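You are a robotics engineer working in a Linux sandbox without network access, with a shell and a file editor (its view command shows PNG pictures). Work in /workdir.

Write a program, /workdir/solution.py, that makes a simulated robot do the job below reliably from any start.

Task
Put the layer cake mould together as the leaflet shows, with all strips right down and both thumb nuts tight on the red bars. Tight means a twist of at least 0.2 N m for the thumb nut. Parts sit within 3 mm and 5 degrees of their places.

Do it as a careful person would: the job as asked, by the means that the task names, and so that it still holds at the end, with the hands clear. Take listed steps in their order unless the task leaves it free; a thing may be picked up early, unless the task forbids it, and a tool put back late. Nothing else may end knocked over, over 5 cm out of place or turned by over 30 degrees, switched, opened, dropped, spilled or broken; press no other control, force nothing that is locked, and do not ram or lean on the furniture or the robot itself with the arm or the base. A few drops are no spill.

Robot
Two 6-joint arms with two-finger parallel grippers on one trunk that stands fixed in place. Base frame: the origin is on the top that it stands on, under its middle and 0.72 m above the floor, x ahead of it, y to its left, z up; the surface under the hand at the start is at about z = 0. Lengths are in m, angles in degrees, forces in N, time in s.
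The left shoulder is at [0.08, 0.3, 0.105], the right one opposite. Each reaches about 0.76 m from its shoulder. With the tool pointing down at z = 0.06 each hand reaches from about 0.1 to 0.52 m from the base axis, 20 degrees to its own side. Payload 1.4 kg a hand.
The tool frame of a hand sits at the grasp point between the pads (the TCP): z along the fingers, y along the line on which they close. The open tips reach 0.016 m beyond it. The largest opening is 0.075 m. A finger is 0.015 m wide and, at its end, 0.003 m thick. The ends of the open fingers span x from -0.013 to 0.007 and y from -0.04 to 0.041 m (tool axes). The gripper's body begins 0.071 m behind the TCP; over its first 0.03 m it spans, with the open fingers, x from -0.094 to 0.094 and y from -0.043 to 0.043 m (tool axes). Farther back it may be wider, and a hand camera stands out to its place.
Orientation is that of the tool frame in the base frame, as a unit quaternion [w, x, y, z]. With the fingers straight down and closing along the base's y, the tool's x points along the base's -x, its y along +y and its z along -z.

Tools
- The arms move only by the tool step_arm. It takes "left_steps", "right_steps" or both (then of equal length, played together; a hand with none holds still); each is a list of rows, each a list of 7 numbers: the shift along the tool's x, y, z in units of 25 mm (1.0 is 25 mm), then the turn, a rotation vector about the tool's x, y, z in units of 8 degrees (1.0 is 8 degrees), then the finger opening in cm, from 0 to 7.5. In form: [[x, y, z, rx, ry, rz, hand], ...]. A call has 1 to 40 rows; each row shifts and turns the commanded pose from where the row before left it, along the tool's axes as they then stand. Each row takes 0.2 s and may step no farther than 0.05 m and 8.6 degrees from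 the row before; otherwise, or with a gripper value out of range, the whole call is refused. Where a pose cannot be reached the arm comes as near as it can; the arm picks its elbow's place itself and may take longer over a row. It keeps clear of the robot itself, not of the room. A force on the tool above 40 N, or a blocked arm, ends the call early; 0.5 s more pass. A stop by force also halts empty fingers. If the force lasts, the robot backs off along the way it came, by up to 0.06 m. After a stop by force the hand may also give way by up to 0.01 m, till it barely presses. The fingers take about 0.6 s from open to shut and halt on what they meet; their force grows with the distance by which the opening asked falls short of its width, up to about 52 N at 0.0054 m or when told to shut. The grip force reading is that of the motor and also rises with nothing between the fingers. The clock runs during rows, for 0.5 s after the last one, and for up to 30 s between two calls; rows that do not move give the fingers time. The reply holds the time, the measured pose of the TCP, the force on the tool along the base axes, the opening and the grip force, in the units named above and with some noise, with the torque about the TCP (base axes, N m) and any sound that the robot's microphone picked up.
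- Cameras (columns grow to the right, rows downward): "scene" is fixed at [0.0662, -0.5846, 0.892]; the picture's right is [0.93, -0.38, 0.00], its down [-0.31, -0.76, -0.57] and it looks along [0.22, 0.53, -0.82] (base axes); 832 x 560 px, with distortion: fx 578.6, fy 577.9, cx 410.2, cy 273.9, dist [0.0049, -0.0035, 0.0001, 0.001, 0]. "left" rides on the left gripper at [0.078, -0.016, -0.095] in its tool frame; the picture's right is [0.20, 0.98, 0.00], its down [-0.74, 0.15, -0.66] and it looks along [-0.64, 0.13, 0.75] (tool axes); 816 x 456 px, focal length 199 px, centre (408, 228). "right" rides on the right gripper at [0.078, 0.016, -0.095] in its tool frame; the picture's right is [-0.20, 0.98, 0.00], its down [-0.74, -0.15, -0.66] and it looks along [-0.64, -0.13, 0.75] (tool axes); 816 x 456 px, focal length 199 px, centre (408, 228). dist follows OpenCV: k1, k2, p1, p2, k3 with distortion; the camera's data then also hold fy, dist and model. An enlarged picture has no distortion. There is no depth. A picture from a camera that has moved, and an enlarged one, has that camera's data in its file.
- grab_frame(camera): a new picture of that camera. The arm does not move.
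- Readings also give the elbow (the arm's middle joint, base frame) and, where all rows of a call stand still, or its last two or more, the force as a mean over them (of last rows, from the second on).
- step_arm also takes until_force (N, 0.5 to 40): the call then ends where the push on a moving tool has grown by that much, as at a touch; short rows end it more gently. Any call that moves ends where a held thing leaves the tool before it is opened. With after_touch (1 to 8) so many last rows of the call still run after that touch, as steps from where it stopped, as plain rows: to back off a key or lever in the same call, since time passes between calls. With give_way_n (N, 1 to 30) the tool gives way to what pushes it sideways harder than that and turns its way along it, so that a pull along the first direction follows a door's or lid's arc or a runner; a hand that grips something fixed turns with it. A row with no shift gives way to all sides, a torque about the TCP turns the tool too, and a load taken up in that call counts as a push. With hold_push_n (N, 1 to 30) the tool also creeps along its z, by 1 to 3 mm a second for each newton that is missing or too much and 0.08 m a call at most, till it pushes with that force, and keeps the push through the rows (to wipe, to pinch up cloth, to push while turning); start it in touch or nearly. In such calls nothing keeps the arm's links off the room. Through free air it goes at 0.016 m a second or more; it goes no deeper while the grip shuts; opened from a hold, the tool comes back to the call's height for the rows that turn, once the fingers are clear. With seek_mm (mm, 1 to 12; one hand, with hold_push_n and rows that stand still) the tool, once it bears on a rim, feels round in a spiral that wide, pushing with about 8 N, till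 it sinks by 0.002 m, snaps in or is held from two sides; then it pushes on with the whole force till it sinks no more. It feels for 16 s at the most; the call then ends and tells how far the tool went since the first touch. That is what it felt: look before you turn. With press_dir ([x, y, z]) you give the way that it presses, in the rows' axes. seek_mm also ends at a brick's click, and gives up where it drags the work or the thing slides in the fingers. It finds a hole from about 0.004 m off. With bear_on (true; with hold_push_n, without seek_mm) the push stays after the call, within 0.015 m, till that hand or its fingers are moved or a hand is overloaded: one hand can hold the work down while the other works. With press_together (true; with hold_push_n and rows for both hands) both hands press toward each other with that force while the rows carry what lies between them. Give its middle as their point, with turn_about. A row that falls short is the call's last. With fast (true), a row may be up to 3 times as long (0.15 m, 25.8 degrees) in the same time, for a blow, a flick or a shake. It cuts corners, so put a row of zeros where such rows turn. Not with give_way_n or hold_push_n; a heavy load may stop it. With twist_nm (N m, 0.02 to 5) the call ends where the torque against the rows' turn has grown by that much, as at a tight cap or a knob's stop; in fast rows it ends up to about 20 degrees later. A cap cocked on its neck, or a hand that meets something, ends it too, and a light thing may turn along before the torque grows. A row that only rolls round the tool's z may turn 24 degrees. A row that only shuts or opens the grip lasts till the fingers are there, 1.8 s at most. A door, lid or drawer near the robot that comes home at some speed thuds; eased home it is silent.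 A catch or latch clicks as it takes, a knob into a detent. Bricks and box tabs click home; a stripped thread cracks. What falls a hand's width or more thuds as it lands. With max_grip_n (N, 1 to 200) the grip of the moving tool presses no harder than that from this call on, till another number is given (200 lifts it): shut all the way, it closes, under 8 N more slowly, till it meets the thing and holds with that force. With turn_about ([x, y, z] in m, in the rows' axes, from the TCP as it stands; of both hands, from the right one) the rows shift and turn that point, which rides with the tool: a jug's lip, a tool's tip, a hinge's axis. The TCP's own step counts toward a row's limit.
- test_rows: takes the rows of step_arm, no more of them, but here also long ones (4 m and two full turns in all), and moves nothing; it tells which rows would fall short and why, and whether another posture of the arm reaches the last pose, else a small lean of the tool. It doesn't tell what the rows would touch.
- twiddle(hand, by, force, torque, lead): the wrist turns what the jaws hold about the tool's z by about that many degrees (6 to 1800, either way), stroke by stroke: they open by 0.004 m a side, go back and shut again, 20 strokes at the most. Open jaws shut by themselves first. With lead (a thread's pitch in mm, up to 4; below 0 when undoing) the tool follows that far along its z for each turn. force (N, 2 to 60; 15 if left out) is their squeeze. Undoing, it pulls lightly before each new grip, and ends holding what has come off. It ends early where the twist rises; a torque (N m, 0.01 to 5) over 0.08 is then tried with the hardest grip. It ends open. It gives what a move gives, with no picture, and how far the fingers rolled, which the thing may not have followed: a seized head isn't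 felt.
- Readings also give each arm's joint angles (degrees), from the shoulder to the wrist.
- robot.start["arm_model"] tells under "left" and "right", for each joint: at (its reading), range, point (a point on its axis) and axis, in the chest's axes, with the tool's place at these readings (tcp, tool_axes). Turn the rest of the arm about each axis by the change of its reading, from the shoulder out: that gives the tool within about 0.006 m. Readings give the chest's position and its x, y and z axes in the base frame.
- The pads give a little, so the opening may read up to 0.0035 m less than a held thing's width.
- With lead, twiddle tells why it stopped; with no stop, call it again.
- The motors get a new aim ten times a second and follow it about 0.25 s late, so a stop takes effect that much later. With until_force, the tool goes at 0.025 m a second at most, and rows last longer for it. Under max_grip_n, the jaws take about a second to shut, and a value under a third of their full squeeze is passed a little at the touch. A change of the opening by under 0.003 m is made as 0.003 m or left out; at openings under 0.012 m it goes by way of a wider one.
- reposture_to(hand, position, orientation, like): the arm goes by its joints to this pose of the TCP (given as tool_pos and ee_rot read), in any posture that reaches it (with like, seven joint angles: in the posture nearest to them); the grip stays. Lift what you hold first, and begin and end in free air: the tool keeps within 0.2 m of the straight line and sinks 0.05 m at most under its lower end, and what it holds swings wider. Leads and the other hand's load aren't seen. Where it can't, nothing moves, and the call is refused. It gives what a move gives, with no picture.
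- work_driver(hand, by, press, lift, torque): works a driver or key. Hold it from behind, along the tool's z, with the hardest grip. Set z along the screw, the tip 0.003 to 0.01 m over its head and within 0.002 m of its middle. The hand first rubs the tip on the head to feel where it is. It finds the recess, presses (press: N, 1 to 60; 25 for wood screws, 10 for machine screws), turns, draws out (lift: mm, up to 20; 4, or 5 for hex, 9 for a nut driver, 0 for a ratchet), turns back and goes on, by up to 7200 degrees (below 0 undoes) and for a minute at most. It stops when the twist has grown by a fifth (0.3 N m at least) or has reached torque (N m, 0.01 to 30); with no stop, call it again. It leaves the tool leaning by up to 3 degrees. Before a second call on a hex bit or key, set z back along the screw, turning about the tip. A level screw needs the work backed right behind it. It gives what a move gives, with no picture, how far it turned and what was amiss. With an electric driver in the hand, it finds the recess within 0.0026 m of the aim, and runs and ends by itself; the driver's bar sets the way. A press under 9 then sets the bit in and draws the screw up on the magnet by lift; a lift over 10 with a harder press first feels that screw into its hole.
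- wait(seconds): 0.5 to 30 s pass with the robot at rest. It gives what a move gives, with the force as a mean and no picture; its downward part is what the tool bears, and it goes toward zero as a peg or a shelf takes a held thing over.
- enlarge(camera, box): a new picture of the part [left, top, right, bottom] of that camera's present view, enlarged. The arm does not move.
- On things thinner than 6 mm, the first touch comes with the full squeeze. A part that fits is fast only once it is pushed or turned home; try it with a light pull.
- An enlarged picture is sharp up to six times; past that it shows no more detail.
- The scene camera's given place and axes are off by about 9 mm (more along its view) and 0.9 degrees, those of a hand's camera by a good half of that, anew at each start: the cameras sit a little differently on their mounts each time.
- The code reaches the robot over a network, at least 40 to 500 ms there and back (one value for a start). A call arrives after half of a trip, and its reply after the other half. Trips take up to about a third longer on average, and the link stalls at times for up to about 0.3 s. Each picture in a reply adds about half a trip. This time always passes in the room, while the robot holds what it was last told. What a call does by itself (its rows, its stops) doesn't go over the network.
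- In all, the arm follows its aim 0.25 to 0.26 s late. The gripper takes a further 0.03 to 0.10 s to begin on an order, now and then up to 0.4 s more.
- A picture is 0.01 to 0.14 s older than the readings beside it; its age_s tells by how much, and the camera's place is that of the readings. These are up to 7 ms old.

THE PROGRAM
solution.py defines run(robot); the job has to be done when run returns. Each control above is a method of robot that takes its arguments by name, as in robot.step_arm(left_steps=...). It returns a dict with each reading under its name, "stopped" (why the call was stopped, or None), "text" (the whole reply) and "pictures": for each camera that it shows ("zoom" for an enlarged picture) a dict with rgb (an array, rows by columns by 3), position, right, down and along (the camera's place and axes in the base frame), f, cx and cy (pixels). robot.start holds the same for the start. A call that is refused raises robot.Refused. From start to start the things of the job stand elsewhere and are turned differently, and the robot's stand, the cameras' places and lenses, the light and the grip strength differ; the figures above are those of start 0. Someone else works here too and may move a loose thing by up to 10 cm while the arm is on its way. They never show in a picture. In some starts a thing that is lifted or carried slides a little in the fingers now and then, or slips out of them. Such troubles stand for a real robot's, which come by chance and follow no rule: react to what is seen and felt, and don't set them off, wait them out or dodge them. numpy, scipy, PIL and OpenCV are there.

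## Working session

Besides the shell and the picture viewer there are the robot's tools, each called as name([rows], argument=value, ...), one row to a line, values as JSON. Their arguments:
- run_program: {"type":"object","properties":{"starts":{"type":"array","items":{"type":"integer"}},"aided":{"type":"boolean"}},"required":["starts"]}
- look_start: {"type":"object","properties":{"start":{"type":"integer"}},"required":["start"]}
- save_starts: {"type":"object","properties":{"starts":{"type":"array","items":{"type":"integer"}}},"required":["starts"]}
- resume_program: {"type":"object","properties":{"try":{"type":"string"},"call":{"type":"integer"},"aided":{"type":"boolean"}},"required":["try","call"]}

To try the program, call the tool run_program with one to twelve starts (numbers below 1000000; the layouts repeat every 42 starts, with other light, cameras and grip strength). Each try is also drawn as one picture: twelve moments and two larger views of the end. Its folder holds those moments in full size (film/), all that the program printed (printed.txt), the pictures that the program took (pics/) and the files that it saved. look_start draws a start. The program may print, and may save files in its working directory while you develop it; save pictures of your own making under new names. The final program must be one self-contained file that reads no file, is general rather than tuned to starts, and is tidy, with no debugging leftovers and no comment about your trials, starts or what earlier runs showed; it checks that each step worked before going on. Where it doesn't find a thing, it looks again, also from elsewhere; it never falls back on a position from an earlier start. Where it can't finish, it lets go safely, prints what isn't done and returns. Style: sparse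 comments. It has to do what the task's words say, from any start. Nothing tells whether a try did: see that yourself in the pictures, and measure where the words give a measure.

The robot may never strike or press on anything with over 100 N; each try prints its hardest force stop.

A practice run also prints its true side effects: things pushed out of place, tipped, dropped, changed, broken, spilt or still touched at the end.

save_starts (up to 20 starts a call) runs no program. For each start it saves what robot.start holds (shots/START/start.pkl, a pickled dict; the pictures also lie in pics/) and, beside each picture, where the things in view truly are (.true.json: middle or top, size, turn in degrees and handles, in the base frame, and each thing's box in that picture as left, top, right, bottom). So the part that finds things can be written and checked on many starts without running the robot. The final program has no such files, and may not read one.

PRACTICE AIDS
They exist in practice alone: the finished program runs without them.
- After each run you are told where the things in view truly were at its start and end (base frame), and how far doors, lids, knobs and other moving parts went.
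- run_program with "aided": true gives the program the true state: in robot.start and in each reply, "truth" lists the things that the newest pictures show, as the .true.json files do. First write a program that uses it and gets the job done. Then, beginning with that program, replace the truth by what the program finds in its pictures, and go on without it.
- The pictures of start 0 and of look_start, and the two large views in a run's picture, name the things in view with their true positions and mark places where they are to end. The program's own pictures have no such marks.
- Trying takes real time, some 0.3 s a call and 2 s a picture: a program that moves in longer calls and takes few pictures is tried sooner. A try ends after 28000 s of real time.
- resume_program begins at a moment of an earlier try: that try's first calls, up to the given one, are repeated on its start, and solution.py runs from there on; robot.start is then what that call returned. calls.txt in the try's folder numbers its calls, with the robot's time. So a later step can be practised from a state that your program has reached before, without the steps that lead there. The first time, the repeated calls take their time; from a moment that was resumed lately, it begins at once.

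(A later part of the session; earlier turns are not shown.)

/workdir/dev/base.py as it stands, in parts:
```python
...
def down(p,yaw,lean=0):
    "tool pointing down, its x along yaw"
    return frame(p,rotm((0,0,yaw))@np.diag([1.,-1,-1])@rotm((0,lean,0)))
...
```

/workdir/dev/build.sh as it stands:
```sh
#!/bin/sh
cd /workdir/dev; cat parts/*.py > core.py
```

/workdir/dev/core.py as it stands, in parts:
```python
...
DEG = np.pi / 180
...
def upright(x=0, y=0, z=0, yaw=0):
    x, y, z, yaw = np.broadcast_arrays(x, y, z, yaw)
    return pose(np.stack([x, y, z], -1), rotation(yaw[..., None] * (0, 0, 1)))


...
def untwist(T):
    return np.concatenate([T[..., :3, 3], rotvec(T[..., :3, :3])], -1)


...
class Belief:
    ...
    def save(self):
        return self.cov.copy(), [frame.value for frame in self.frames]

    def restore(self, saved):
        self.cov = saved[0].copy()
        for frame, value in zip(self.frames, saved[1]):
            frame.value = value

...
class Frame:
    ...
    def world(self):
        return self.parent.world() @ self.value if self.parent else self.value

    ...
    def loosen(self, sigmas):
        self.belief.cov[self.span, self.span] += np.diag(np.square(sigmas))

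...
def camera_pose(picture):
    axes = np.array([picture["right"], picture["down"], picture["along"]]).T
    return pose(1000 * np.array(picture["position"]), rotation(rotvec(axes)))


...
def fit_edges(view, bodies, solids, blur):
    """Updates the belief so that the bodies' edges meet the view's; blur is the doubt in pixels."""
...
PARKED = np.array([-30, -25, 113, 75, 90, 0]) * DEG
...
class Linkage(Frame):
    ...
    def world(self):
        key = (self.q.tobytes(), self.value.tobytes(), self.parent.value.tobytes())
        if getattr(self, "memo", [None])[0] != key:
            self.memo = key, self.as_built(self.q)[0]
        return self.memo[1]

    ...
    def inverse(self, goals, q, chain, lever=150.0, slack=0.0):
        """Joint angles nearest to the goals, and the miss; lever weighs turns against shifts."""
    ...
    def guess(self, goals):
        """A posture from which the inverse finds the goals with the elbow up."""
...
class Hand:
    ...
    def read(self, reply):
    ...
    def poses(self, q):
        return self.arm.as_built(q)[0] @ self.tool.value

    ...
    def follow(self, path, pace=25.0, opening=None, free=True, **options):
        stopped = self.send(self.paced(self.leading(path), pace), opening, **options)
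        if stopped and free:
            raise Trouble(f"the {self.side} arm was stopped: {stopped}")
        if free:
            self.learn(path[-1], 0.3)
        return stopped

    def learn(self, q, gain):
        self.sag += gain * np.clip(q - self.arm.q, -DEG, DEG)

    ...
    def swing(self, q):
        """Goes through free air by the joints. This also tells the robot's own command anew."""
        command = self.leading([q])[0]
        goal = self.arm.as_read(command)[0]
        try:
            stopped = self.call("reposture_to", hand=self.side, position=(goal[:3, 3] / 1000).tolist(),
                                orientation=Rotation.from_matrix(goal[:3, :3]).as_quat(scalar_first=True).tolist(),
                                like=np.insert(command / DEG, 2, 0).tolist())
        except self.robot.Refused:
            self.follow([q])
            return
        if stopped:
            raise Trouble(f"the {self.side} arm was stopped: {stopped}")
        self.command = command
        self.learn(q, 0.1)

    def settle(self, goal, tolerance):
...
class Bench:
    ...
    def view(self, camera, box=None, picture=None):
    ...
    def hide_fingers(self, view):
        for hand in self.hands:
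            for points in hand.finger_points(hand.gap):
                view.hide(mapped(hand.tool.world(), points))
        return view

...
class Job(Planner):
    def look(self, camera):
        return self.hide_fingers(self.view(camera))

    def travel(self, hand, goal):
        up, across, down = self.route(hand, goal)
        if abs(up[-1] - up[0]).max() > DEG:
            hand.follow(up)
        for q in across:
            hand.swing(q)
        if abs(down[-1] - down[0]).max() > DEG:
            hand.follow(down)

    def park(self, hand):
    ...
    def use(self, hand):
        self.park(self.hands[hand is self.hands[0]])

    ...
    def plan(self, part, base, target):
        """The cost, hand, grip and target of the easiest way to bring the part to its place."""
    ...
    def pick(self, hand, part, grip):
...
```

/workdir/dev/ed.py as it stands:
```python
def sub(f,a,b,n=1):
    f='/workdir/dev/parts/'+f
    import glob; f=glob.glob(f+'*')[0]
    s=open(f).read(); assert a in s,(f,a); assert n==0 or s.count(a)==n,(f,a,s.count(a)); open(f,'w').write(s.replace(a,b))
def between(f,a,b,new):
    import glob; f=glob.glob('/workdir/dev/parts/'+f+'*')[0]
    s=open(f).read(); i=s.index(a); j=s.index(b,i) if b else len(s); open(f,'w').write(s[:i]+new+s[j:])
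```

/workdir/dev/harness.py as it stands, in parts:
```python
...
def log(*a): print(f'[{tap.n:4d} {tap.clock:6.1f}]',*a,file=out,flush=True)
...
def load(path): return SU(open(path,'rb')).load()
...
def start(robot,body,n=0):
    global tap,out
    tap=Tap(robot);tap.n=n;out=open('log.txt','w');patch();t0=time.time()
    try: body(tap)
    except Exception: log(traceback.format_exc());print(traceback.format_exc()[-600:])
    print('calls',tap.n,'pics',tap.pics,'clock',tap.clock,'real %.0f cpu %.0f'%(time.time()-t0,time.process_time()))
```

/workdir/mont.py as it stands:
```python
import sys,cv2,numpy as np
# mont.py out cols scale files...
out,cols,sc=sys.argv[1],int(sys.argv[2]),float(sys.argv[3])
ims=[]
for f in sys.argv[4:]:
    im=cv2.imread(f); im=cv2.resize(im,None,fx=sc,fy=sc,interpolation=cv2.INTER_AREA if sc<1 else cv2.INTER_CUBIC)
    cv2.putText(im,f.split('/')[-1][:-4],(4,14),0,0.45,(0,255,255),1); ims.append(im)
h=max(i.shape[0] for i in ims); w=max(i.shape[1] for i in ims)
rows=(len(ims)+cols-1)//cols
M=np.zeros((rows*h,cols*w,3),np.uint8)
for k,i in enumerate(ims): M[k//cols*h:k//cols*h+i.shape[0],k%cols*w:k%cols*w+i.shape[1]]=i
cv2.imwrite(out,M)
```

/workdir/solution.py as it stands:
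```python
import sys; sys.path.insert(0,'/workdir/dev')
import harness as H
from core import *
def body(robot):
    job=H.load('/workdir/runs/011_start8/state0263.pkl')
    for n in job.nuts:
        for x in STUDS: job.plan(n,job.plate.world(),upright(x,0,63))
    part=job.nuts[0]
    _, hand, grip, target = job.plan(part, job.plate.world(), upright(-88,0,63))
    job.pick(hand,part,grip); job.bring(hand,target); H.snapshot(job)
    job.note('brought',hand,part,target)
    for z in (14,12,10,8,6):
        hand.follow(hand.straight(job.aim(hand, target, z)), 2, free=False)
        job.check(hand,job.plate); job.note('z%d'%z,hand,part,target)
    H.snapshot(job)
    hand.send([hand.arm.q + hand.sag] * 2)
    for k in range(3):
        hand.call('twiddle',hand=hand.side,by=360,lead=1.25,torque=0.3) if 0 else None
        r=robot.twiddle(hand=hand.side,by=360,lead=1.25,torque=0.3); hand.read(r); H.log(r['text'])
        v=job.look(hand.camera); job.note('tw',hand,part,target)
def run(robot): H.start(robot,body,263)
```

resume_program(try="011_start8", call=263, aided=true)

```text
start 8: the program ran to its end; ended at 519 s after 13 calls; force stops 0; side effects: chan nut is still touched; picture: runs/012_start8/film.png
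truly, at the start (base frame, m): mould base plate middle [0.22, -0.045, 0.039], turned 123.0 degrees; long mould strip middle [0.221, 0.238, 0.031], turned -94.0 degrees; long mould strip middle [0.261, 0.236, 0.031], turned -94.0 degrees; long mould strip middle [0.301, 0.233, 0.031], turned -94.0 degrees; long mould strip middle [0.341, 0.231, 0.031], turned -94.0 degrees; cross mould strip middle [0.175, -0.341, 0.029], turned -77.0 degrees; cross mould strip middle [0.214, -0.332, 0.029], turned -77.0 degrees; cross mould strip middle [0.253, -0.324, 0.029], turned -77.0 degrees; clamp bar middle [0.407, -0.329, 0.008], turned 90.0 degrees; clamp bar middle [0.497, -0.202, 0.008], turned 89.0 degrees; thumb nut middle [0.471, -0.054, 0.008], turned -18.0 degrees; thumb nut middle [0.523, 0.085, 0.008], turned 67.0 degrees; long strip holder middle [0.281, 0.235, 0.011], turned -94.0 degrees; cross strip holder middle [0.214, -0.332, 0.011], turned -77.0 degrees; sieve middle [0.67, -0.49, 0.046], turned -100.0 degrees; leaflet middle [0.682, -0.011, 0.133], turned -88.0 degrees
truly, at the end (base frame, m): mould base plate middle [0.22, -0.045, 0.039], turned 123.0 degrees; long mould strip middle [0.163, -0.082, 0.031], turned -57.0 degrees; long mould strip middle [0.2, -0.057, 0.031], turned -57.0 degrees; long mould strip middle [0.238, -0.032, 0.031], turned -57.0 degrees; long mould strip middle [0.275, -0.007, 0.031], turned 123.0 degrees; cross mould strip middle [0.249, -0.091, 0.033], turned 33.0 degrees; cross mould strip middle [0.219, -0.045, 0.033], turned 33.0 degrees; cross mould strip middle [0.189, 0.001, 0.033], turned 34.0 degrees; clamp bar middle [0.171, 0.029, 0.055], turned 33.0 degrees; clamp bar middle [0.268, -0.118, 0.055], turned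 -146.0 degrees; thumb nut middle [0.471, -0.054, 0.008], turned -18.0 degrees; thumb nut middle [0.266, -0.121, 0.131], turned -50.0 degrees; cross strip holder middle [0.213, -0.332, 0.011], turned -77.0 degrees; long strip holder middle [0.281, 0.235, 0.011], turned -93.0 degrees; leaflet middle [0.682, -0.011, 0.133], turned -88.0 degrees
, line 91, in start
    try: body(tap)
         ~~~~^^^^^
  File "solution.py", line 10, in body
    job.pick(hand,part,grip); job.bring(hand,target); H.snapshot(job)
                              ~~~~~~~~~^^^^^^^^^^^^^
  File "/workdir/dev/core.py", line 1128, in bring
    self.check(hand, self.plate)
    ~~~~~~~~~~^^^^^^^^^^^^^^^^^^
  File "/workdir/dev/harness.py", line 56, in g
    r=f(self,*a,**k);after(self,r,*a,**k);return r
  File "/workdir/dev/core.py", line 1093, in check
    raise Trouble(f"the {body.shape.name} is not where it was")
core.Trouble: the base plate is not where it was

calls 276 pics 3 clock 518.2 real 37 cpu 14
```

```bash
cd /workdir/runs/012_start8; head -24 log.txt | sed 's/ lag \[[^]]*\]//' | cut -c1-250; ls *.jpg
```

```text
[ 263    0.0] plan thumb nut 2.03 left lean -20 [-4.26 -2.46 19.04]
[ 263    0.0] plan thumb nut 1.85 left lean 0 [ 0.   0.5 20. ]
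[ 263    0.0] plan thumb nut 1.17 right lean -10 [ 2.38  1.37 19.72]
[ 263    0.0] plan thumb nut 1.38 right lean -10 [ 2.38  1.37 19.72]
[ 263    0.0] plan thumb nut 2.03 left lean -20 [-4.26 -2.46 19.04]
[ 264  498.9]   follow right miss [ 0.02  0.06 -0.32  0.21 -0.06  0.05] [ 0.22 -0.47  0.97  0.07  0.   -0.03] F [-2.8 -4.1 -2.4]
[ 265  501.2]   swing right [-30. -25. 113.  75.  90.   0.] miss [ 0.22  0.2   0.54  0.53 -0.22 -0.4 ] sag [-0.07 -0.13 -0.33  0.28 -0.12  0.01]
[ 266  503.3]   swing left [26.97 47.08 35.8  73.38 98.96 27.55] miss [-0.33  0.84  0.13  1.28  0.06 -0.25] sag [ 0.05 -0.4   0.17  0.02 -0.06  0.09]
[ 267  505.0]   follow left miss [-0.22  0.37  0.29 -0.4  -0.01 -0.25] [-0.27 -1.67 -4.38  0.18 -0.24 -0.08] F [ 7.3 -4.3  2.7]
[ 268  505.0]   confirm left thumb nut True blur 1.4 moved [-0.27  0.34 -0.01  0.   -0.    0.01] like 1.96 t0.74/108 tool [ 0.22 -0.43  0.01  0.01  0.01 -0.  ]
[ 269  508.2]   follow left miss [ 0.06 -0.02 -1.09  0.27 -0.04  0.09] [ 4.74  2.5   4.01 -0.43  0.72  0.16] F [-8.3  5.3 -2. ]
[ 270  508.2]   confirm left thumb nut True blur 0.9 moved [ 0.23 -0.13 -0.03 -0.    0.01 -0.02] like 1.71 t0.75/108 tool [-0.17 -0.27 -0.16  0.   -0.   -0.  ]
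[ 271  510.7]   follow left miss [-0.05  0.21  0.2  -0.5  -0.07 -0.03] [-0.01  0.15 -2.55 -0.09  0.04  0.03] F [-0.8  0.2  1. ]
[ 271  510.7]   settle left [ 0.08  0.3  -2.46 -0.09  0.05  0.03]
[ 272  512.5]   grip left 0 gap 27.0 57.6
[ 273  514.6]   follow left miss [ 0.06 -0.05 -0.76  0.56 -0.1  -0.02] [ 1.92  1.36  3.36 -0.22  0.17 -0.04] F [-1.3 -0.2 -2.7]
[ 274  516.5]   follow left miss [ 0.06  0.9  -1.97  1.2   0.12 -0.09] [ 1.09  0.45  1.1   0.15 -0.05 -0.16] F [-11.4   5.3  -6.6]
[ 275  518.2]   swing left [ 63.31  40.41  42.17  78.29  73.48 -50.39] miss [-0.28 -1.48 -0.12 -0.41  0.37 -0.19] sag [-0.01 -0.08 -0.53  0.26 -0.06 -0.02]
[ 276  518.2]   confirm left base plate False blur 4.2 moved [-0. -0. -0. -0. -0.  0.] like -0.07 b0.14/137 t0.82/67 c0.20/232 c0.15/49 l0.08/18 l0.41/55 l0.29/92 l0.29/111 c0.19/135 c0.05/102 c0.03/59 tool [-0. -0. -0.  0. -0. -0.]
[ 276  518.2] Traceback (most recent call last):
  File "/workdir/dev/harness.py", line 91, in start
    try: body(tap)
         ~~~~^^^^^
  File "solution.py", line 10, in body
o0268_thumbnut.jpg
o0270_thumbnut.jpg
o0276_baseplate.jpg
```

View /workdir/runs/012_start8/o0276_baseplate.jpg

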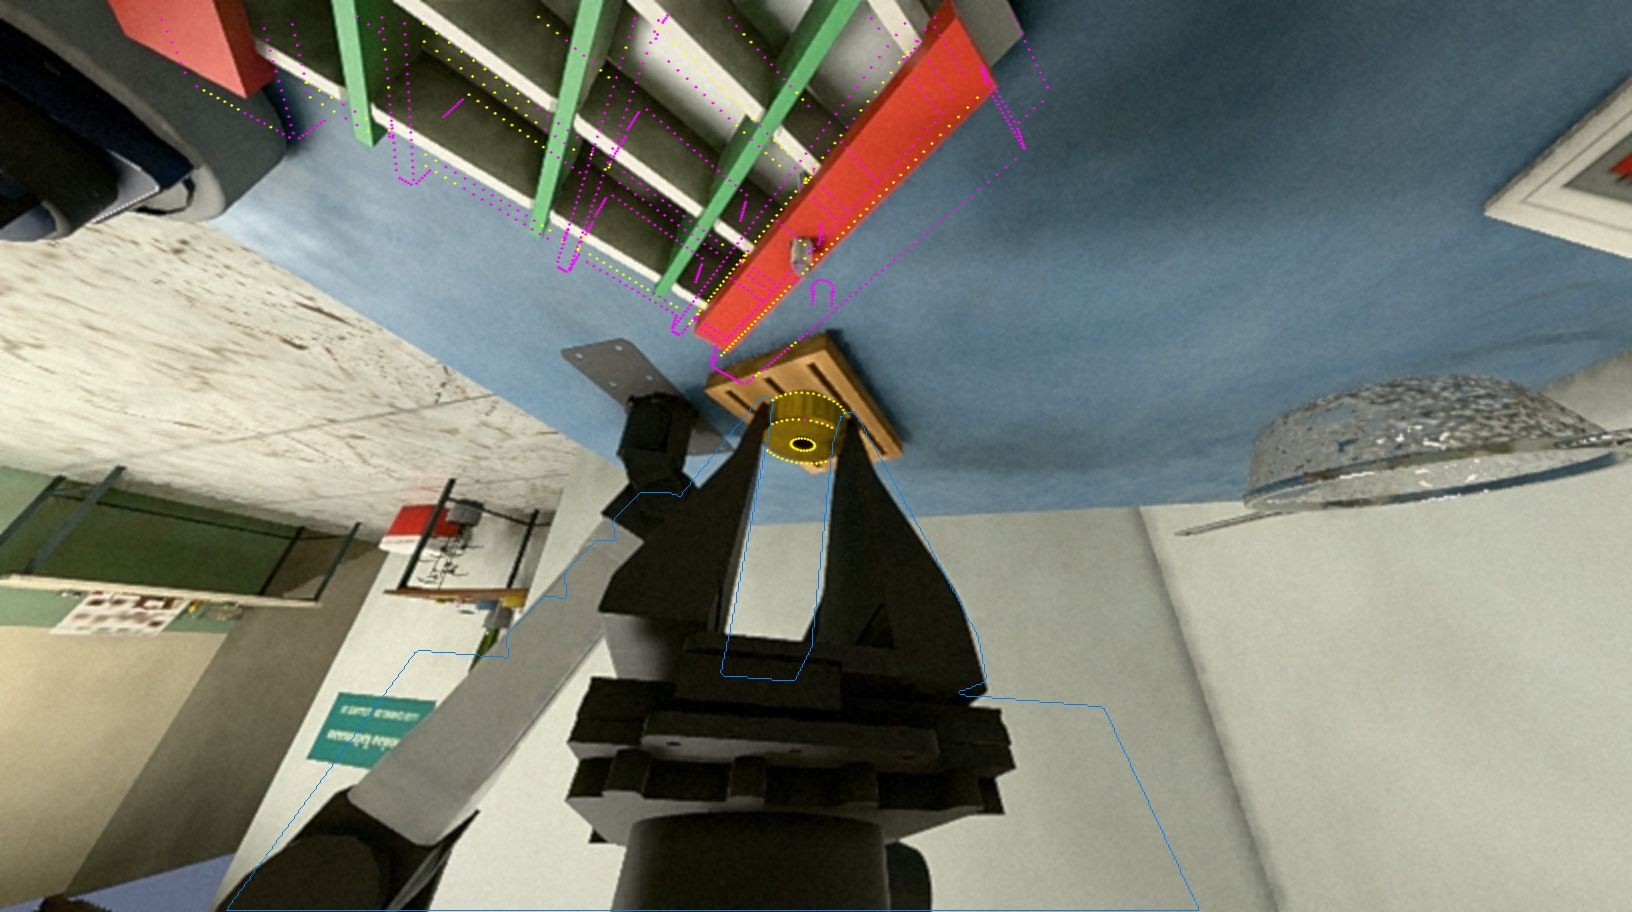

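```bash
cd /workdir/dev && python - <<'E'
from ed import *
sub('h','''        if abs(down[-1] - down[0]).max() > DEG:
            hand.follow(down)
''','''        hand.follow(down)
''')
sub('e','''        self.command = command
        self.learn(q, 0.1)
''','''        self.command = command
''')
E
./build.sh; cd ..; sed -i 's/upright(-88,0,63))$/upright(88,0,63))/; /for n in job.nuts/,+1d' solution.py
```

```text
(no output)
```

resume_program(try="011_start8", call=263, aided=true)

```text
start 8: the program ran to its end; ended at 515 s after 16 calls; force stops 0; side effects: chan nut is still touched; picture: runs/013_start8/film.png
truly, at the start (base frame, m): mould base plate middle [0.22, -0.045, 0.039], turned 123.0 degrees; long mould strip middle [0.221, 0.238, 0.031], turned -94.0 degrees; long mould strip middle [0.261, 0.236, 0.031], turned -94.0 degrees; long mould strip middle [0.301, 0.233, 0.031], turned -94.0 degrees; long mould strip middle [0.341, 0.231, 0.031], turned -94.0 degrees; cross mould strip middle [0.175, -0.341, 0.029], turned -77.0 degrees; cross mould strip middle [0.214, -0.332, 0.029], turned -77.0 degrees; cross mould strip middle [0.253, -0.324, 0.029], turned -77.0 degrees; clamp bar middle [0.407, -0.329, 0.008], turned 90.0 degrees; clamp bar middle [0.497, -0.202, 0.008], turned 89.0 degrees; thumb nut middle [0.471, -0.054, 0.008], turned -18.0 degrees; thumb nut middle [0.523, 0.085, 0.008], turned 67.0 degrees; long strip holder middle [0.281, 0.235, 0.011], turned -94.0 degrees; cross strip holder middle [0.214, -0.332, 0.011], turned -77.0 degrees; sieve middle [0.67, -0.49, 0.046], turned -100.0 degrees; leaflet middle [0.682, -0.011, 0.133], turned -88.0 degrees
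truly, at the end (base frame, m): mould base plate middle [0.22, -0.045, 0.039], turned 123.0 degrees; long mould strip middle [0.163, -0.082, 0.031], turned -57.0 degrees; long mould strip middle [0.2, -0.057, 0.031], turned -57.0 degrees; long mould strip middle [0.238, -0.032, 0.031], turned -57.0 degrees; long mould strip middle [0.275, -0.007, 0.031], turned 123.0 degrees; cross mould strip middle [0.249, -0.091, 0.033], turned 33.0 degrees; cross mould strip middle [0.219, -0.045, 0.033], turned 33.0 degrees; cross mould strip middle [0.189, 0.001, 0.033], turned 34.0 degrees; clamp bar middle [0.171, 0.029, 0.055], turned 33.0 degrees; clamp bar middle [0.268, -0.118, 0.055], turned -146.0 degrees; thumb nut middle [0.471, -0.054, 0.008], turned -18.0 degrees; thumb nut middle [0.177, 0.017, 0.147], turned 130.0 degrees; cross strip holder middle [0.213, -0.332, 0.011], turned -77.0 degrees; long strip holder middle [0.281, 0.235, 0.011], turned -93.0 degrees
", line 91, in start
    try: body(tap)
         ~~~~^^^^^
  File "solution.py", line 8, in body
    job.pick(hand,part,grip); job.bring(hand,target); H.snapshot(job)
                              ~~~~~~~~~^^^^^^^^^^^^^
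  File "/workdir/dev/core.py", line 1126, in bring
    self.check(hand, self.plate)
    ~~~~~~~~~~^^^^^^^^^^^^^^^^^^
  File "/workdir/dev/harness.py", line 56, in g
    r=f(self,*a,**k);after(self,r,*a,**k);return r
  File "/workdir/dev/core.py", line 1091, in check
    raise Trouble(f"the {body.shape.name} is not where it was")
core.Trouble: the base plate is not where it was

calls 279 pics 3 clock 513.8 real 24 cpu 3
```

```bash
cd /workdir/runs/013_start8; tail -n +10 log.txt | grep -v -e '^right' -e '^chest' -e '^left_e' | sed 's/ lag \[[^]]*\]//; s/ tool .*//' | cut -c1-220
```

```text
[ 272  501.7]   follow left miss [-0.31 -0.54  0.18 -0.74 -0.28 -0.27] [-1.6  -3.21  3.38  1.09  0.33  0.02] F [ 7.8 -4.7  3.8]
[ 273  504.3]   settle left [-0.23  0.35 -1.57 -0.04 -0.09  0.06]
[ 274  506.6]   grip left 0 gap 28.8 57.9
[ 275  508.1]   follow left miss [ 0.01  0.58 -1.43  1.02  0.02 -0.02] [ 0.04 -0.46  1.55 -0.16 -0.03 -0.02] F [-4.4  2.9 -2.8]
[ 276  510.6]   follow left miss [ 0.03 -0.81  0.3   8.1  -0.04  0.23] [-4.8  33.58  4.57 -7.46 -1.09  0.18] F [-2.5  2.  -7.8]
[ 277  512.6]   swing left [69.12 12.24 84.46 76.58 89.65 13.4 ] miss [ 0.25 -0.46  0.44 -1.95  0.43  0.1 ] sag [-0.05 -0.35 -0.15  0.39 -0.09  0.03]
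[ 278  513.8]   follow left miss [ 0.07  0.34  0.57 -0.73  0.12  0.  ] [ 1.16  0.21 -4.25  0.16 -0.16 -0.07] F [ 2.9 -4.   3.4]
[ 279  513.8]   confirm left base plate False blur 0.8 moved [ 0.  0.  0.  0. -0. -0.] like -0.18 b0.13/278 t0.80/72 c0.05/84 c0.11/214 l0.50/87 l0.28/112 l0.46/70 l0.18/131 c0.03/89 c0.14/90 c0.51/161
[ 279  513.8] Traceback (most recent call last):
  File "/workdir/dev/harness.py", line 91, in start
    try: body(tap)
         ~~~~^^^^^
  File "solution.py", line 8, in body
    job.pick(hand,part,grip); job.bring(hand,target); H.snapshot(job)
                              ~~~~~~~~~^^^^^^^^^^^^^
  File "/workdir/dev/core.py", line 1126, in bring
    self.check(hand, self.plate)
    ~~~~~~~~~~^^^^^^^^^^^^^^^^^^
  File "/workdir/dev/harness.py", line 56, in g
    r=f(self,*a,**k);after(self,r,*a,**k);return r
  File "/workdir/dev/core.py", line 1091, in check
    raise Trouble(f"the {body.shape.name} is not where it was")
core.Trouble: the base plate is not where it was
```

```bash
cd /workdir/runs/013_start8; head -12 log.txt | cut -c1-220; python /workdir/mont.py /workdir/tmp/m.jpg 1 0.6 o0279_baseplate.jpg 2>/dev/null || python /workdir/mont.py /workdir/dev/tmp/m.jpg 1 0.6 o0279_baseplate.jpg; ls /workdir/tmp /workdir/dev/tmp | head -30
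```

```text
[ 263    0.0] plan thumb nut 1.85 left lean 0 [ 0.   0.5 20. ]
[ 264  488.1]   follow right miss [ 0.06  0.05 -0.35  0.19 -0.03  0.04] [ 0.33 -0.76  1.15  0.09  0.08  0.01] F [-1.3 -3.4 -4.4]
[ 265  490.4]   swing right [-30. -25. 113.  75.  90.   0.] miss [ 0.2   0.11  0.6   0.49 -0.2  -0.4 ] sag [-0.08 -0.15 -0.4   0.22 -0.09  0.05]
[ 266  491.6]   follow right miss [ 0.02  0.41  0.18 -0.23  0.18  0.11] [ 0.22  0.38 -2.12 -0.17 -0.36 -0.09] F [-1.  -0.8  0.3]
[ 267  493.8]   swing left [ 31.16  48.48  34.42  83.    90.31 -88.05] miss [-0.33  1.53 -1.19  1.82  0.41 -0.34] sag [ 0.08 -0.49  0.15 -0.08 -0.07  0.11]
[ 268  495.4]   follow left miss [-0.1   1.59 -1.85  4.8   0.2  -0.25] [-2.08 14.98 -5.3  -4.49 -0.37 -0.07] F [-4.4  3.5 -2.7]
[ 269  495.4]   confirm left thumb nut True blur 1.1 moved [ 0.29  0.1  -0.06 -0.01  0.   -0.01] like 2.00 t0.82/108 tool [-0.46 -0.44 -0.07  0.01 -0.01 -0.01]
[ 270  499.0]   follow left miss [-0.05  0.3  -0.5   0.13 -0.19 -0.08] [ 0.18 -0.97 -0.44  0.07  0.19 -0.04] F [ 2.2 -1.1  0.9]
[ 271  499.0]   confirm left thumb nut True blur 0.8 moved [ 0.43  0.07 -0.05  0.   -0.   -0.  ] like 1.96 t0.77/108 tool [-0.52 -1.17 -0.09  0.01 -0.01  0.  ]
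[ 272  501.7]   follow left miss [-0.31 -0.54  0.18 -0.74 -0.28 -0.27] [-1.6  -3.21  3.38  1.09  0.33  0.02] F [ 7.8 -4.7  3.8]
[ 273  504.3]   settle left [-0.23  0.35 -1.57 -0.04 -0.09  0.06]
[ 274  506.6]   grip left 0 gap 28.8 57.9
/workdir/tmp:
006_start2_fit.pkl
006_start8_fit.pkl
a.png
col.py
d1.py
f.py
fing.py
fing2.py
k.py
k2.py
l1.py
m.jpg
m0.png
m1.png
m2.png
m3.png
meas.py
p1.py
t1.py
t2.py
t3.pyls: cannot access '/workdir/dev/tmp': No such file or directory
```

View /workdir/runs/013_start8/o0279_baseplate.jpg

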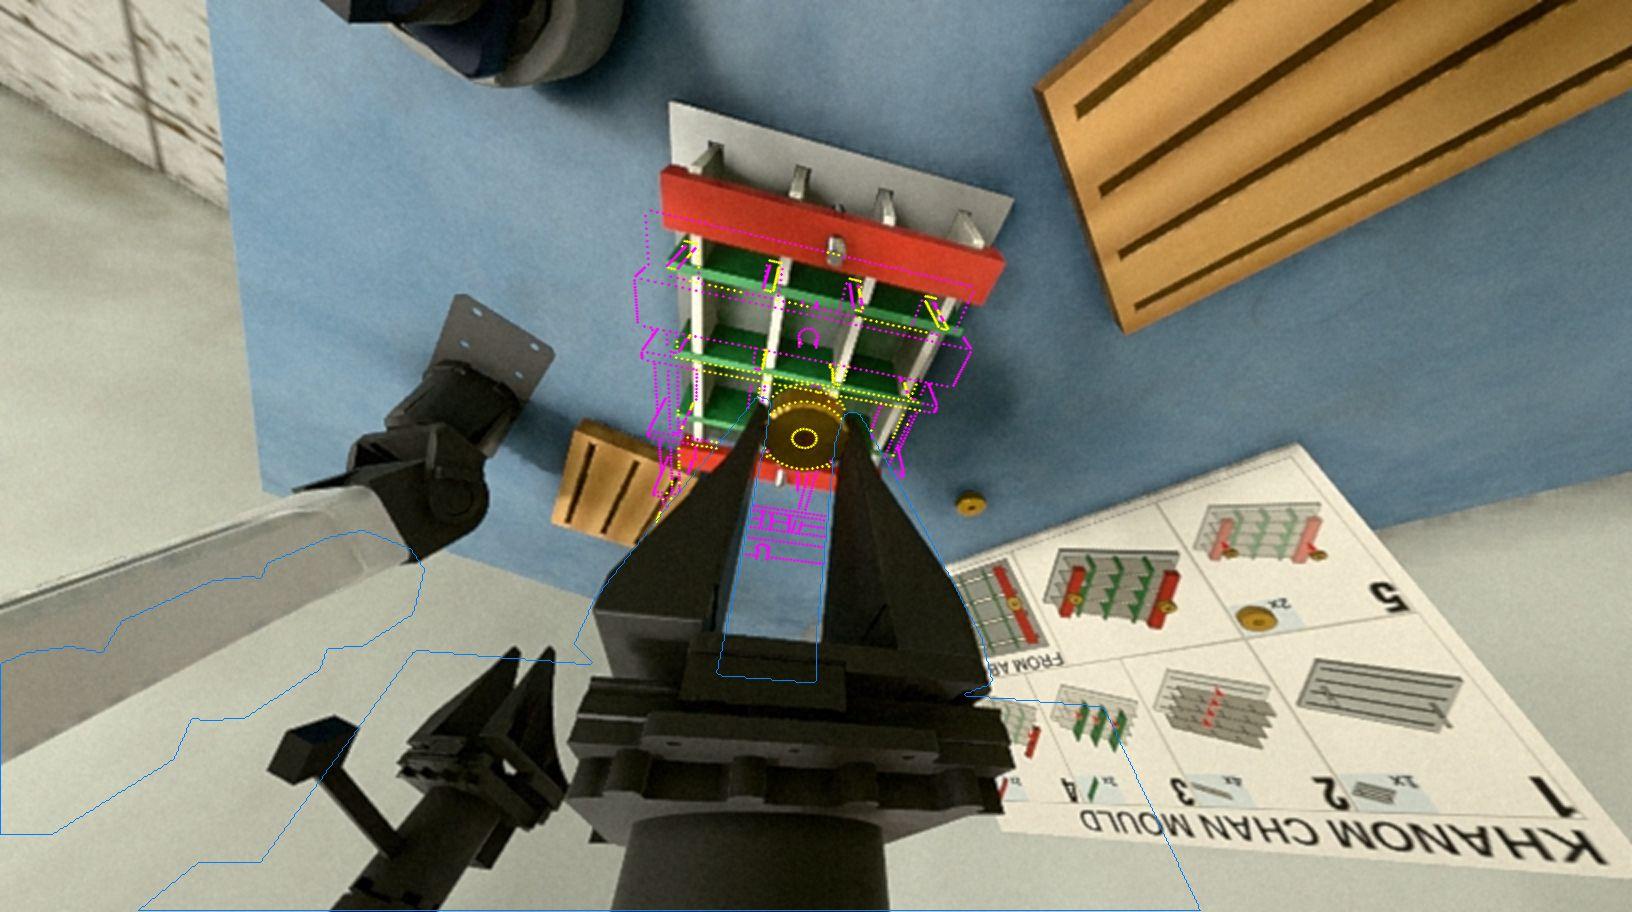

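```bash
cd /workdir/runs/013_start8; tail -18 calls.txt | cut -c1-200; ls pics | tail -6; cat pics/$(ls pics | grep json | grep -v true | tail -1) | tr -d ' \n' | cut -c1-600; echo; tail -8 log.txt | head -3; python - <<'E'
import sys; sys.path.insert(0,'/workdir/dev')
import harness as H
from core import *
job=H.load('/workdir/runs/011_start8/state0263.pkl')
for h in job.hands: print(h.arm.value/DEG,h.arm.low/DEG,h.arm.high/DEG, np.sqrt(np.diag(job.belief.cov)[h.arm.span])/DEG)
print(job.plate.world())
for n in job.nuts: print(n.world()[:3,3],np.sqrt(np.diag(job.belief.cov)[n.span])/H.U)
E
```

```text
262 484.1 s step_arm
263 484.6 s grab_frame
264 488.1 s step_arm
265 490.4 s reposture_to
266 491.6 s step_arm
267 493.8 s reposture_to
268 495.4 s step_arm
269 496.0 s grab_frame
270 499.0 s step_arm
271 499.5 s grab_frame
272 501.7 s step_arm
273 504.3 s step_arm
274 506.6 s step_arm
275 508.1 s step_arm
276 510.6 s step_arm
277 512.6 s reposture_to
278 513.8 s step_arm
279 514.3 s grab_frame
317_left.json
317_left.png
319_left.json
319_left.png
328_left.json
328_left.png
{"position":[0.1004,0.0715,0.2406],"right":[0.6953,0.7161,-0.0616],"down":[0.5181,-0.44,0.7334],"along":[0.4981,-0.5419,-0.6769],"f":198.8,"cx":408.0,"cy":228.0,"age_s":0.089}

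    self.check(hand, self.plate)
    ~~~~~~~~~~^^^^^^^^^^^^^^^^^^
  File "/workdir/dev/harness.py", line 56, in g
[-1.84  0.5   0.03  5.03 -0.62 -0.67  0.    0.26  0.59  0.18 -0.01  0.  ] [-143.  -83.   28.  -83.    7. -113.] [168. 113. 170.  83. 173. 113.] [0.38 0.17 0.56 0.2  0.08 0.12 0.   0.08 0.5  0.48 0.5  0.  ]
[ 1.64  0.05 -0.22 -2.58 -0.61  0.22  0.    0.44  0.25  0.94 -0.12  0.  ] [-143.  -83.   28.  -83.    7. -113.] [168. 113. 170.  83. 173. 113.] [0.37 0.15 0.38 0.15 0.07 0.11 0.   0.07 0.37 0.37 0.5  0.  ]
[[ -0.58  -0.82  -0.   216.33]
 [  0.82  -0.58  -0.   -39.86]
 [ -0.    -0.     1.     0.04]
 [  0.     0.     0.     1.  ]]
[514.61 100.39  -0.14] [3.09 3.47 0.17 0.1  0.1  1.06]
[467.24 -40.39  -0.09] [2.69 3.56 0.18 0.1  0.1  1.06]
```

```bash
cd /workdir/runs/013_start8; python - <<'E'
import sys,json; sys.path.insert(0,'/workdir/dev')
import harness as H
from core import *
job=H.load('/workdir/runs/011_start8/state0263.pkl')
h=job.hands[0]
for n in ('317','319','328'):
    p=json.load(open(f'pics/{n}_left.json'))
    goal=camera_pose(p)@inv(h.camera.nominal)
    q,m=h.arm.inverse(goal,h.arm.guess(goal),h.arm.as_read,slack=30*DEG)
    print(q/DEG,m,'read',goal[:3,3],'built',h.poses(q)[:3,3],h.poses(q)[:3,2])
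print(job.plate.world()@[88,0,120,1])
E
sed -n 13,18p log.txt | cut -c1-260
```

```text
[ 31.05  52.81  36.48  77.8   89.47 -87.36] 1.1431980072317896e-05 read [532.8   64.81  92.49] built [526.5   93.39  80.17] [ 0.1  -0.06 -0.99]
[ 30.83  56.36  39.52  78.12  89.68 -87.39] 1.0575770735594647e-05 read [522.4   74.14  46.38] built [515.48 103.34  37.  ] [ 0.  0. -1.]
[69.07 11.72 84.05 77.04 89.51 13.45] 0.00011239302937568127 read [160.18   5.34 154.89] built [165.22  32.68 146.44] [ 0.01 -0.01 -1.  ]
[165.26  31.83 120.02   1.  ]
[ 275  508.1]   follow left miss [ 0.01  0.58 -1.43  1.02  0.02 -0.02] [ 0.04 -0.46  1.55 -0.16 -0.03 -0.02] F [-4.4  2.9 -2.8]
[ 276  510.6]   follow left miss [ 0.03 -0.81  0.3   8.1  -0.04  0.23] [-4.8  33.58  4.57 -7.46 -1.09  0.18] F [-2.5  2.  -7.8]
[ 277  512.6]   swing left [69.12 12.24 84.46 76.58 89.65 13.4 ] miss [ 0.25 -0.46  0.44 -1.95  0.43  0.1 ] sag [-0.05 -0.35 -0.15  0.39 -0.09  0.03]
[ 278  513.8]   follow left miss [ 0.07  0.34  0.57 -0.73  0.12  0.  ] [ 1.16  0.21 -4.25  0.16 -0.16 -0.07] F [ 2.9 -4.   3.4]
[ 279  513.8]   confirm left base plate False blur 0.8 moved [ 0.  0.  0.  0. -0. -0.] like -0.18 b0.13/278 t0.80/72 c0.05/84 c0.11/214 l0.50/87 l0.28/112 l0.46/70 l0.18/131 c0.03/89 c0.14/90 c0.51/161 tool [-0. -0. -0.  0. -0.  0.]
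[ 279  513.8] Traceback (most recent call last):
```

```bash
cd /workdir/runs; cat > /workdir/tmp/q1.py <<'E'
import sys,json,glob; sys.path.insert(0,'/workdir/dev')
import harness as H
from core import *
from PIL import Image
def pic(f):
    p=json.load(open(f)); p['rgb']=np.array(Image.open(f[:-4]+'png').convert('RGB')); return p
for f,gap in ((sorted(glob.glob('013_start8/pics/*_left.json'))[-1],28.8),(sorted(glob.glob('012_start8/pics/*_left.json'))[-1],27)):
    job=H.load('/workdir/runs/011_start8/state0263.pkl'); h=job.hands[0]; h.gap=gap
    p=pic(f); goal=camera_pose(p)@inv(h.camera.nominal)
    h.arm.q=h.arm.inverse(goal,h.arm.guess(goal),h.arm.as_read,slack=30*DEG)[0]; job.hands[1].arm.q=PARKED
    v=job.hide_fingers(job.view(h.camera,picture=p)); W=h.tool.world(); a0=h.arm.value.copy()
    h.arm.loosen(np.r_[[2*DEG]*6,[0]*6]); saved=job.belief.save(); best=None
    rng=np.random.default_rng(0)
    for k in range(25):
        job.belief.restore(saved); h.arm.value=a0+np.r_[rng.normal(size=6)*[.3,1,1.5,3,.3,.3]*DEG,[0]*6]
        bodies=[job.plate]+[b for b in job.bodies() if b.parent is job.plate]
        o=fit_edges(v,bodies,job.bodies(),10); s=np.mean([x.support for x in o.values()])
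        if best is None or s>best[0]: best=(s,(h.arm.value-a0)[:6]/DEG,untwist(inv(W)@h.tool.world())/H.U)
    print(f,h.arm.q/DEG,best)
E
python /workdir/tmp/q1.py; grep swing 010_start8/log.txt | tail -4 | cut -c1-90
```

```text
013_start8/pics/328_left.json [69.07 11.72 84.05 77.04 89.51 13.45] (np.float64(0.7369417536554115), array([-0.25, -0.15, -6.68, -0.07,  0.3 ,  0.05]), array([-23.54,  -3.59, -26.42,   1.22,  -6.79,  -0.18]))
012_start8/pics/324_left.json [ 63.56  40.44  41.83  78.25  73.03 -50.25] (np.float64(0.7307861087289077), array([-0.04, -0.14, -2.95, -0.17,  0.2 , -0.1 ]), array([ -9.56,   7.2 , -12.5 ,  -2.53,  -1.77,   1.03]))
[  87  163.2]   swing left [ 34.78 -12.28 114.03  72.39  89.5  -57.86] miss [-0.22  0.04  
[  96  177.8]   swing left [68.75 33.49 50.52 83.   89.07 13.25] miss [-0.07  0.    0.21 -
[ 114  211.9]   swing left [ 41.07 -19.48 119.12  74.66  89.37 -51.54] miss [-0.32  0.24 -
[ 123  226.2]   swing left [74.36 35.5  46.97 83.   88.98 19.09] miss [-0.02 -0.07  0.28 -
```

```bash
cat > /workdir/solution.py <<'E'
import sys; sys.path.insert(0,'/workdir/dev')
import harness as H
from core import *
def body(robot):
    job=H.load('/workdir/runs/011_start8/state0263.pkl')
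    h=job.hands[0]; job.use(h)
    A=np.array([69.12,12.24,84.46,76.58,89.65,13.4])*DEG
    def measure(tag):
        h.swing(A); h.follow([A])
        v=job.look(h.camera); a0=h.arm.value.copy(); s0=job.belief.save()
        h.arm.loosen(np.r_[[1*DEG]*6,[0]*6]); saved=job.belief.save(); best=None
        for d in (0,-2,-4,-6,-8,2):
            job.belief.restore(saved); h.arm.value=a0+np.eye(12)[2]*d*DEG
            o=core_fit(v,[job.plate]+[b for b in job.bodies() if b.parent is job.plate],job.bodies(),8); s=np.mean([x.support for x in o.values()])
            if best is None or s>best[0]: best=(s,(h.arm.value-a0)[:6]/DEG)
        job.belief.restore(s0); H.log('MEASURE',tag,best,h.arm.q/DEG)
    measure('first')
    B=np.array([31.16,48.48,34.42,75,90.31,0])*DEG
    h.swing(B); h.follow([B]); measure('stretched')
    B=np.array([31.16,48.48,34.42,83,90.31,-88])*DEG
    h.swing(B); h.follow([B]); H.log(robot.last['text']); measure('stretched, j5 83')
    part=job.nuts[0]
    _, hand, grip, target = job.plan(part, job.plate.world(), upright(88,0,63))
    job.pick(hand,part,grip)
    C=h.arm.q+np.array([0,-20,15,-5,0,0])*DEG
    h.follow([C]); measure('nut'); robot.wait(seconds=10); measure('nut later')
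core_fit=fit_edges
def run(robot): H.start(robot,body,263)
E
```

```text
(no output)
```

resume_program(try="011_start8", call=263)

```text
start 8: the program ran to its end; ended at 563 s after 34 calls; force stops 0; side effects: chan nut is still touched; picture: runs/014_start8/film.png
truly, at the start (base frame, m): mould base plate middle [0.22, -0.045, 0.039], turned 123.0 degrees; long mould strip middle [0.221, 0.238, 0.031], turned -94.0 degrees; long mould strip middle [0.261, 0.236, 0.031], turned -94.0 degrees; long mould strip middle [0.301, 0.233, 0.031], turned -94.0 degrees; long mould strip middle [0.341, 0.231, 0.031], turned -94.0 degrees; cross mould strip middle [0.175, -0.341, 0.029], turned -77.0 degrees; cross mould strip middle [0.214, -0.332, 0.029], turned -77.0 degrees; cross mould strip middle [0.253, -0.324, 0.029], turned -77.0 degrees; clamp bar middle [0.407, -0.329, 0.008], turned 90.0 degrees; clamp bar middle [0.497, -0.202, 0.008], turned 89.0 degrees; thumb nut middle [0.471, -0.054, 0.008], turned -18.0 degrees; thumb nut middle [0.523, 0.085, 0.008], turned 67.0 degrees; long strip holder middle [0.281, 0.235, 0.011], turned -94.0 degrees; cross strip holder middle [0.214, -0.332, 0.011], turned -77.0 degrees; sieve middle [0.67, -0.49, 0.046], turned -100.0 degrees; leaflet middle [0.682, -0.011, 0.133], turned -88.0 degrees
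truly, at the end (base frame, m): mould base plate middle [0.22, -0.045, 0.039], turned 123.0 degrees; long mould strip middle [0.163, -0.082, 0.031], turned -57.0 degrees; long mould strip middle [0.2, -0.057, 0.031], turned -57.0 degrees; long mould strip middle [0.238, -0.032, 0.031], turned -57.0 degrees; long mould strip middle [0.275, -0.007, 0.031], turned 123.0 degrees; cross mould strip middle [0.249, -0.091, 0.033], turned 33.0 degrees; cross mould strip middle [0.219, -0.045, 0.033], turned 33.0 degrees; cross mould strip middle [0.189, 0.001, 0.033], turned 34.0 degrees; clamp bar middle [0.171, 0.029, 0.055], turned 33.0 degrees; clamp bar middle [0.268, -0.118, 0.055], turned -146.0 degrees; thumb nut middle [0.471, -0.054, 0.008], turned -18.0 degrees; thumb nut middle [0.172, 0.029, 0.132], turned 130.0 degrees; cross strip holder middle [0.213, -0.332, 0.011], turned -77.0 degrees; long strip holder middle [0.281, 0.235, 0.011], turned -93.0 degrees
calls 297 pics 7 clock 562.5 real 76 cpu 23
```

```bash
cd /workdir/runs/014_start8; tail -n +4 log.txt | grep -v -e '^right_' -e '^chest' -e '^left_e' | sed 's/ lag \[[^]]*\]//; s/ tool .*//' | cut -c1-260
```

```text
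[ 267  492.2]   swing left [69.12 12.24 84.46 76.58 89.65 13.4 ] miss [-0.23  0.55 -0.38  0.23  0.38 -0.3 ] sag [ 0.08 -0.49  0.15 -0.08 -0.07  0.11]
[ 268  493.6]   follow left miss [ 0.    0.24  0.05 -0.02 -0.14 -0.2 ] [-0.02  0.25 -1.29 -0.08 -0.29 -0.2 ] F [-0.1  3.2 -1.6]
[ 269  493.6] MEASURE first (np.float64(0.793179435960383), array([ 0.09, -0.23,  0.28, -0.27, -0.13,  0.11])) [69.15 11.86 84.62 76.47 89.76 13.59]
[ 270  499.9]   swing left [31.16 48.48 34.42 75.   90.31  0.  ] miss [ 0.31  0.93 -0.31  1.68 -0.    0.2 ] sag [ 0.08 -0.41  0.17 -0.08 -0.11  0.05]
[ 271  501.1]   follow left miss [-0.1   0.37  0.01 -0.   -0.3  -0.2 ] [-0.74 -0.15 -2.97 -0.28 -0.38 -0.1 ] F [-8.7  5.2 -4.4]
[ 272  502.9]   swing left [69.12 12.24 84.46 76.58 89.65 13.4 ] miss [ 0.1  -0.14 -0.03 -1.63  0.76 -0.2 ] sag [ 0.05 -0.3   0.17 -0.08 -0.2  -0.01]
[ 273  504.1]   follow left miss [-0.03  0.44  0.75 -0.13  0.12 -0.09] [-1.69 -1.07 -4.91  0.35 -0.99 -0.04] F [ 1.6 -4.3  3.5]
[ 274  504.1] MEASURE stretched (np.float64(0.7920897943101055), array([-0.2 , -0.22, -0.22, -0.24, -0.11,  0.04])) [69.21 11.62 84.05 76.64 89.5  13.55]
[ 275  510.4]   swing left [ 31.16  48.48  34.42  83.    90.31 -88.  ] miss [ 0.18  0.57 -0.53  2.08 -0.2  -0.19] sag [ 0.04 -0.17  0.4  -0.12 -0.17 -0.04]
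[ 276  511.7]   follow left miss [ 0.01  0.57 -3.06  3.94  0.12  0.11] [-0.34  6.62  8.77 -1.41 -0.15  0.1 ] F [-9.4  5.9 -8.2]
[ 276  511.7] clock: 511.7
left_tool_pos: [0.5266, 0.07, 0.1296]
left_ft_force: [-9.4, 5.9, -8.2]
left_wrist_torque: [-0.18, -0.36, 0.01]
left_finger_gap: 0.0201
left_grip_force: 0.1
left_joint angles: [31.1, 47.9, 0.0, 37.5, 79.1, 90.2, -88.1]
left joints allow a turn about the tool's z of: [20.0, -10.0]
[ 277  513.5]   swing left [69.12 12.24 84.46 76.58 89.65 13.4 ] miss [ 0.06 -0.32 -0.13 -0.64  0.53  0.11] sag [ 0.04 -0.    0.1   0.18 -0.13 -0.01]
[ 278  514.8]   follow left miss [-0.04  0.22  1.16 -0.    0.03  0.01] [-3.92 -1.25 -5.25  0.33 -1.32  0.07] F [ 3.  -4.8  2.9]
[ 279  514.8] MEASURE stretched, j5 83 (np.float64(0.7883031195087912), array([-0.13, -0.1 ,  0.22, -0.15, -0.09,  0.08])) [69.16 11.86 83.76 76.5  89.61 13.36]
[ 279  514.8] plan thumb nut 1.85 left lean 0 [ 0.   0.5 20. ]
[ 280  523.5]   swing left [ 31.16  48.47  34.42  83.    90.31 -88.05] miss [ 0.14  1.91 -2.76  2.1  -0.09  0.15] sag [ 0.03  0.06  0.4   0.18 -0.12 -0.  ]
[ 281  525.2]   follow left miss [ 0.02  0.41 -1.54  5.2   0.29  0.05] [-1.23 16.94  3.17 -4.02 -0.42  0.1 ] F [-13.    7.5  -7.2]
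[ 282  525.2]   confirm left thumb nut True blur 1.4 moved [ 0.35  0.11  0.   -0.    0.    0.01] like 1.96 t0.80/108
[ 283  528.1]   follow left miss [-0.01 -0.14 -0.49  0.34 -0.01  0.25] [ 0.04 -0.31  3.24  0.29  0.02  0.25] F [ 7.1 -3.5  2.4]
[ 284  528.1]   confirm left thumb nut True blur 0.8 moved [ 0.27 -0.06 -0.04 -0.    0.   -0.01] like 1.92 t0.78/108
[ 285  530.4]   follow left miss [-0.09 -0.75  0.47 -1.29 -0.15 -0.19] [-0.12 -4.69  3.85  1.55  0.21 -0.13] F [ 9.  -4.6  2.1]
[ 287  535.5]   settle left [ 0.38 -0.51  1.41  0.24 -0.07 -0.13]
[ 288  537.9]   grip left 0 gap 28.5 58.3
[ 289  539.3]   follow left miss [ 0.06  0.57 -0.39  0.25 -0.02  0.08] [ 0.53  0.32 -2.99 -0.43  0.01  0.03] F [-12.4   7.6  -3.9]
[ 290  541.3]   follow left miss [-0.14 -0.92  2.28 -1.25  0.01 -0.09] [-1.36  3.11 -2.78 -0.1  -0.03  0.05] F [ 9.5 -4.6  4.9]
[ 291  543.2]   swing left [69.12 12.24 84.46 76.58 89.65 13.4 ] miss [ 0.15  0.43  0.22 -0.44 -0.37  0.1 ] sag [ 0.06 -0.44 -0.15 -0.01 -0.05 -0.06]
[ 292  544.4]   follow left miss [-0.01  0.35 -0.14  0.07 -0.13 -0.1 ] [ 0.42  0.34 -1.07 -0.07 -0.3  -0.09] F [ 1.9 -1.   2.5]
[ 293  544.4] MEASURE nut (np.float64(0.7689833498752081), array([-0.1 , -0.15,  0.04, -0.19,  0.06,  0.04])) [69.19 11.7  84.85 76.38 89.8  13.57]
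[ 295  561.2]   swing left [69.12 12.24 84.46 76.58 89.65 13.4 ] miss [ 0.01  0.1   0.03 -0.02  0.06  0.1 ] sag [ 0.06 -0.34 -0.19  0.01 -0.09 -0.1 ]
[ 296  562.5]   follow left miss [-0.09  0.05  0.07 -0.02 -0.05 -0.  ] [-0.07 -0.34 -0.52 -0.02 -0.12  0.09] F [-0.9  2.8 -1.6]
[ 297  562.5] MEASURE nut later (np.float64(0.767637818530421), array([-0.06, -0.17,  0.07, -0.24, -0.03,  0.05])) [69.23 11.98 84.65 76.44 89.68 13.4 ]
```

```bash
cat > /workdir/solution.py <<'E'
import sys; sys.path.insert(0,'/workdir/dev')
import harness as H
from core import *
def body(robot):
    job=H.load('/workdir/runs/011_start8/state0263.pkl')
    h=job.hands[0]; job.hands[1].arm.q=PARKED
    def measure(tag):
        r=robot.wait(seconds=0.5); h.read(r)
        v=job.look(h.camera); a0=h.arm.value.copy(); s0=job.belief.save()
        h.arm.loosen(np.r_[[1*DEG]*6,[0]*6]); saved=job.belief.save(); best=None
        for d in (0,-2,-4,-6,-8,2):
            job.belief.restore(saved); h.arm.value=a0+np.eye(12)[2]*d*DEG
            o=core_fit(v,[job.plate]+[b for b in job.bodies() if b.parent is job.plate],job.bodies(),8); s=np.mean([x.support for x in o.values()])
            if best is None or s>best[0]: best=(s,(h.arm.value-a0)[:6]/DEG)
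        job.belief.restore(s0); H.log('MEASURE',tag,best,h.arm.q/DEG,h.force)
    for k in range(3): measure(k)
core_fit=fit_edges
def run(robot): H.start(robot,body,278)
E
```

```text
(no output)
```

resume_program(try="013_start8", call=278)

```text
start 8: the program ran to its end; ended at 530 s after 6 calls; force stops 0; side effects: chan nut is still touched; picture: runs/015_start8/film.png
truly, at the start (base frame, m): mould base plate middle [0.22, -0.045, 0.039], turned 123.0 degrees; long mould strip middle [0.221, 0.238, 0.031], turned -94.0 degrees; long mould strip middle [0.261, 0.236, 0.031], turned -94.0 degrees; long mould strip middle [0.301, 0.233, 0.031], turned -94.0 degrees; long mould strip middle [0.341, 0.231, 0.031], turned -94.0 degrees; cross mould strip middle [0.175, -0.341, 0.029], turned -77.0 degrees; cross mould strip middle [0.214, -0.332, 0.029], turned -77.0 degrees; cross mould strip middle [0.253, -0.324, 0.029], turned -77.0 degrees; clamp bar middle [0.407, -0.329, 0.008], turned 90.0 degrees; clamp bar middle [0.497, -0.202, 0.008], turned 89.0 degrees; thumb nut middle [0.471, -0.054, 0.008], turned -18.0 degrees; thumb nut middle [0.523, 0.085, 0.008], turned 67.0 degrees; long strip holder middle [0.281, 0.235, 0.011], turned -94.0 degrees; cross strip holder middle [0.214, -0.332, 0.011], turned -77.0 degrees; sieve middle [0.67, -0.49, 0.046], turned -100.0 degrees; leaflet middle [0.682, -0.011, 0.133], turned -88.0 degrees
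truly, at the end (base frame, m): mould base plate middle [0.22, -0.045, 0.039], turned 123.0 degrees; long mould strip middle [0.163, -0.082, 0.031], turned -57.0 degrees; long mould strip middle [0.2, -0.057, 0.031], turned -57.0 degrees; long mould strip middle [0.238, -0.032, 0.031], turned -57.0 degrees; long mould strip middle [0.275, -0.007, 0.031], turned 123.0 degrees; cross mould strip middle [0.249, -0.091, 0.033], turned 33.0 degrees; cross mould strip middle [0.219, -0.045, 0.033], turned 33.0 degrees; cross mould strip middle [0.189, 0.001, 0.033], turned 34.0 degrees; clamp bar middle [0.171, 0.029, 0.055], turned 33.0 degrees; clamp bar middle [0.268, -0.118, 0.055], turned -146.0 degrees; thumb nut middle [0.471, -0.054, 0.008], turned -18.0 degrees; thumb nut middle [0.171, 0.031, 0.132], turned 130.0 degrees; cross strip holder middle [0.213, -0.332, 0.011], turned -77.0 degrees; long strip holder middle [0.281, 0.235, 0.011], turned -93.0 degrees
calls 284 pics 3 clock 528.5 real 27 cpu 14
```

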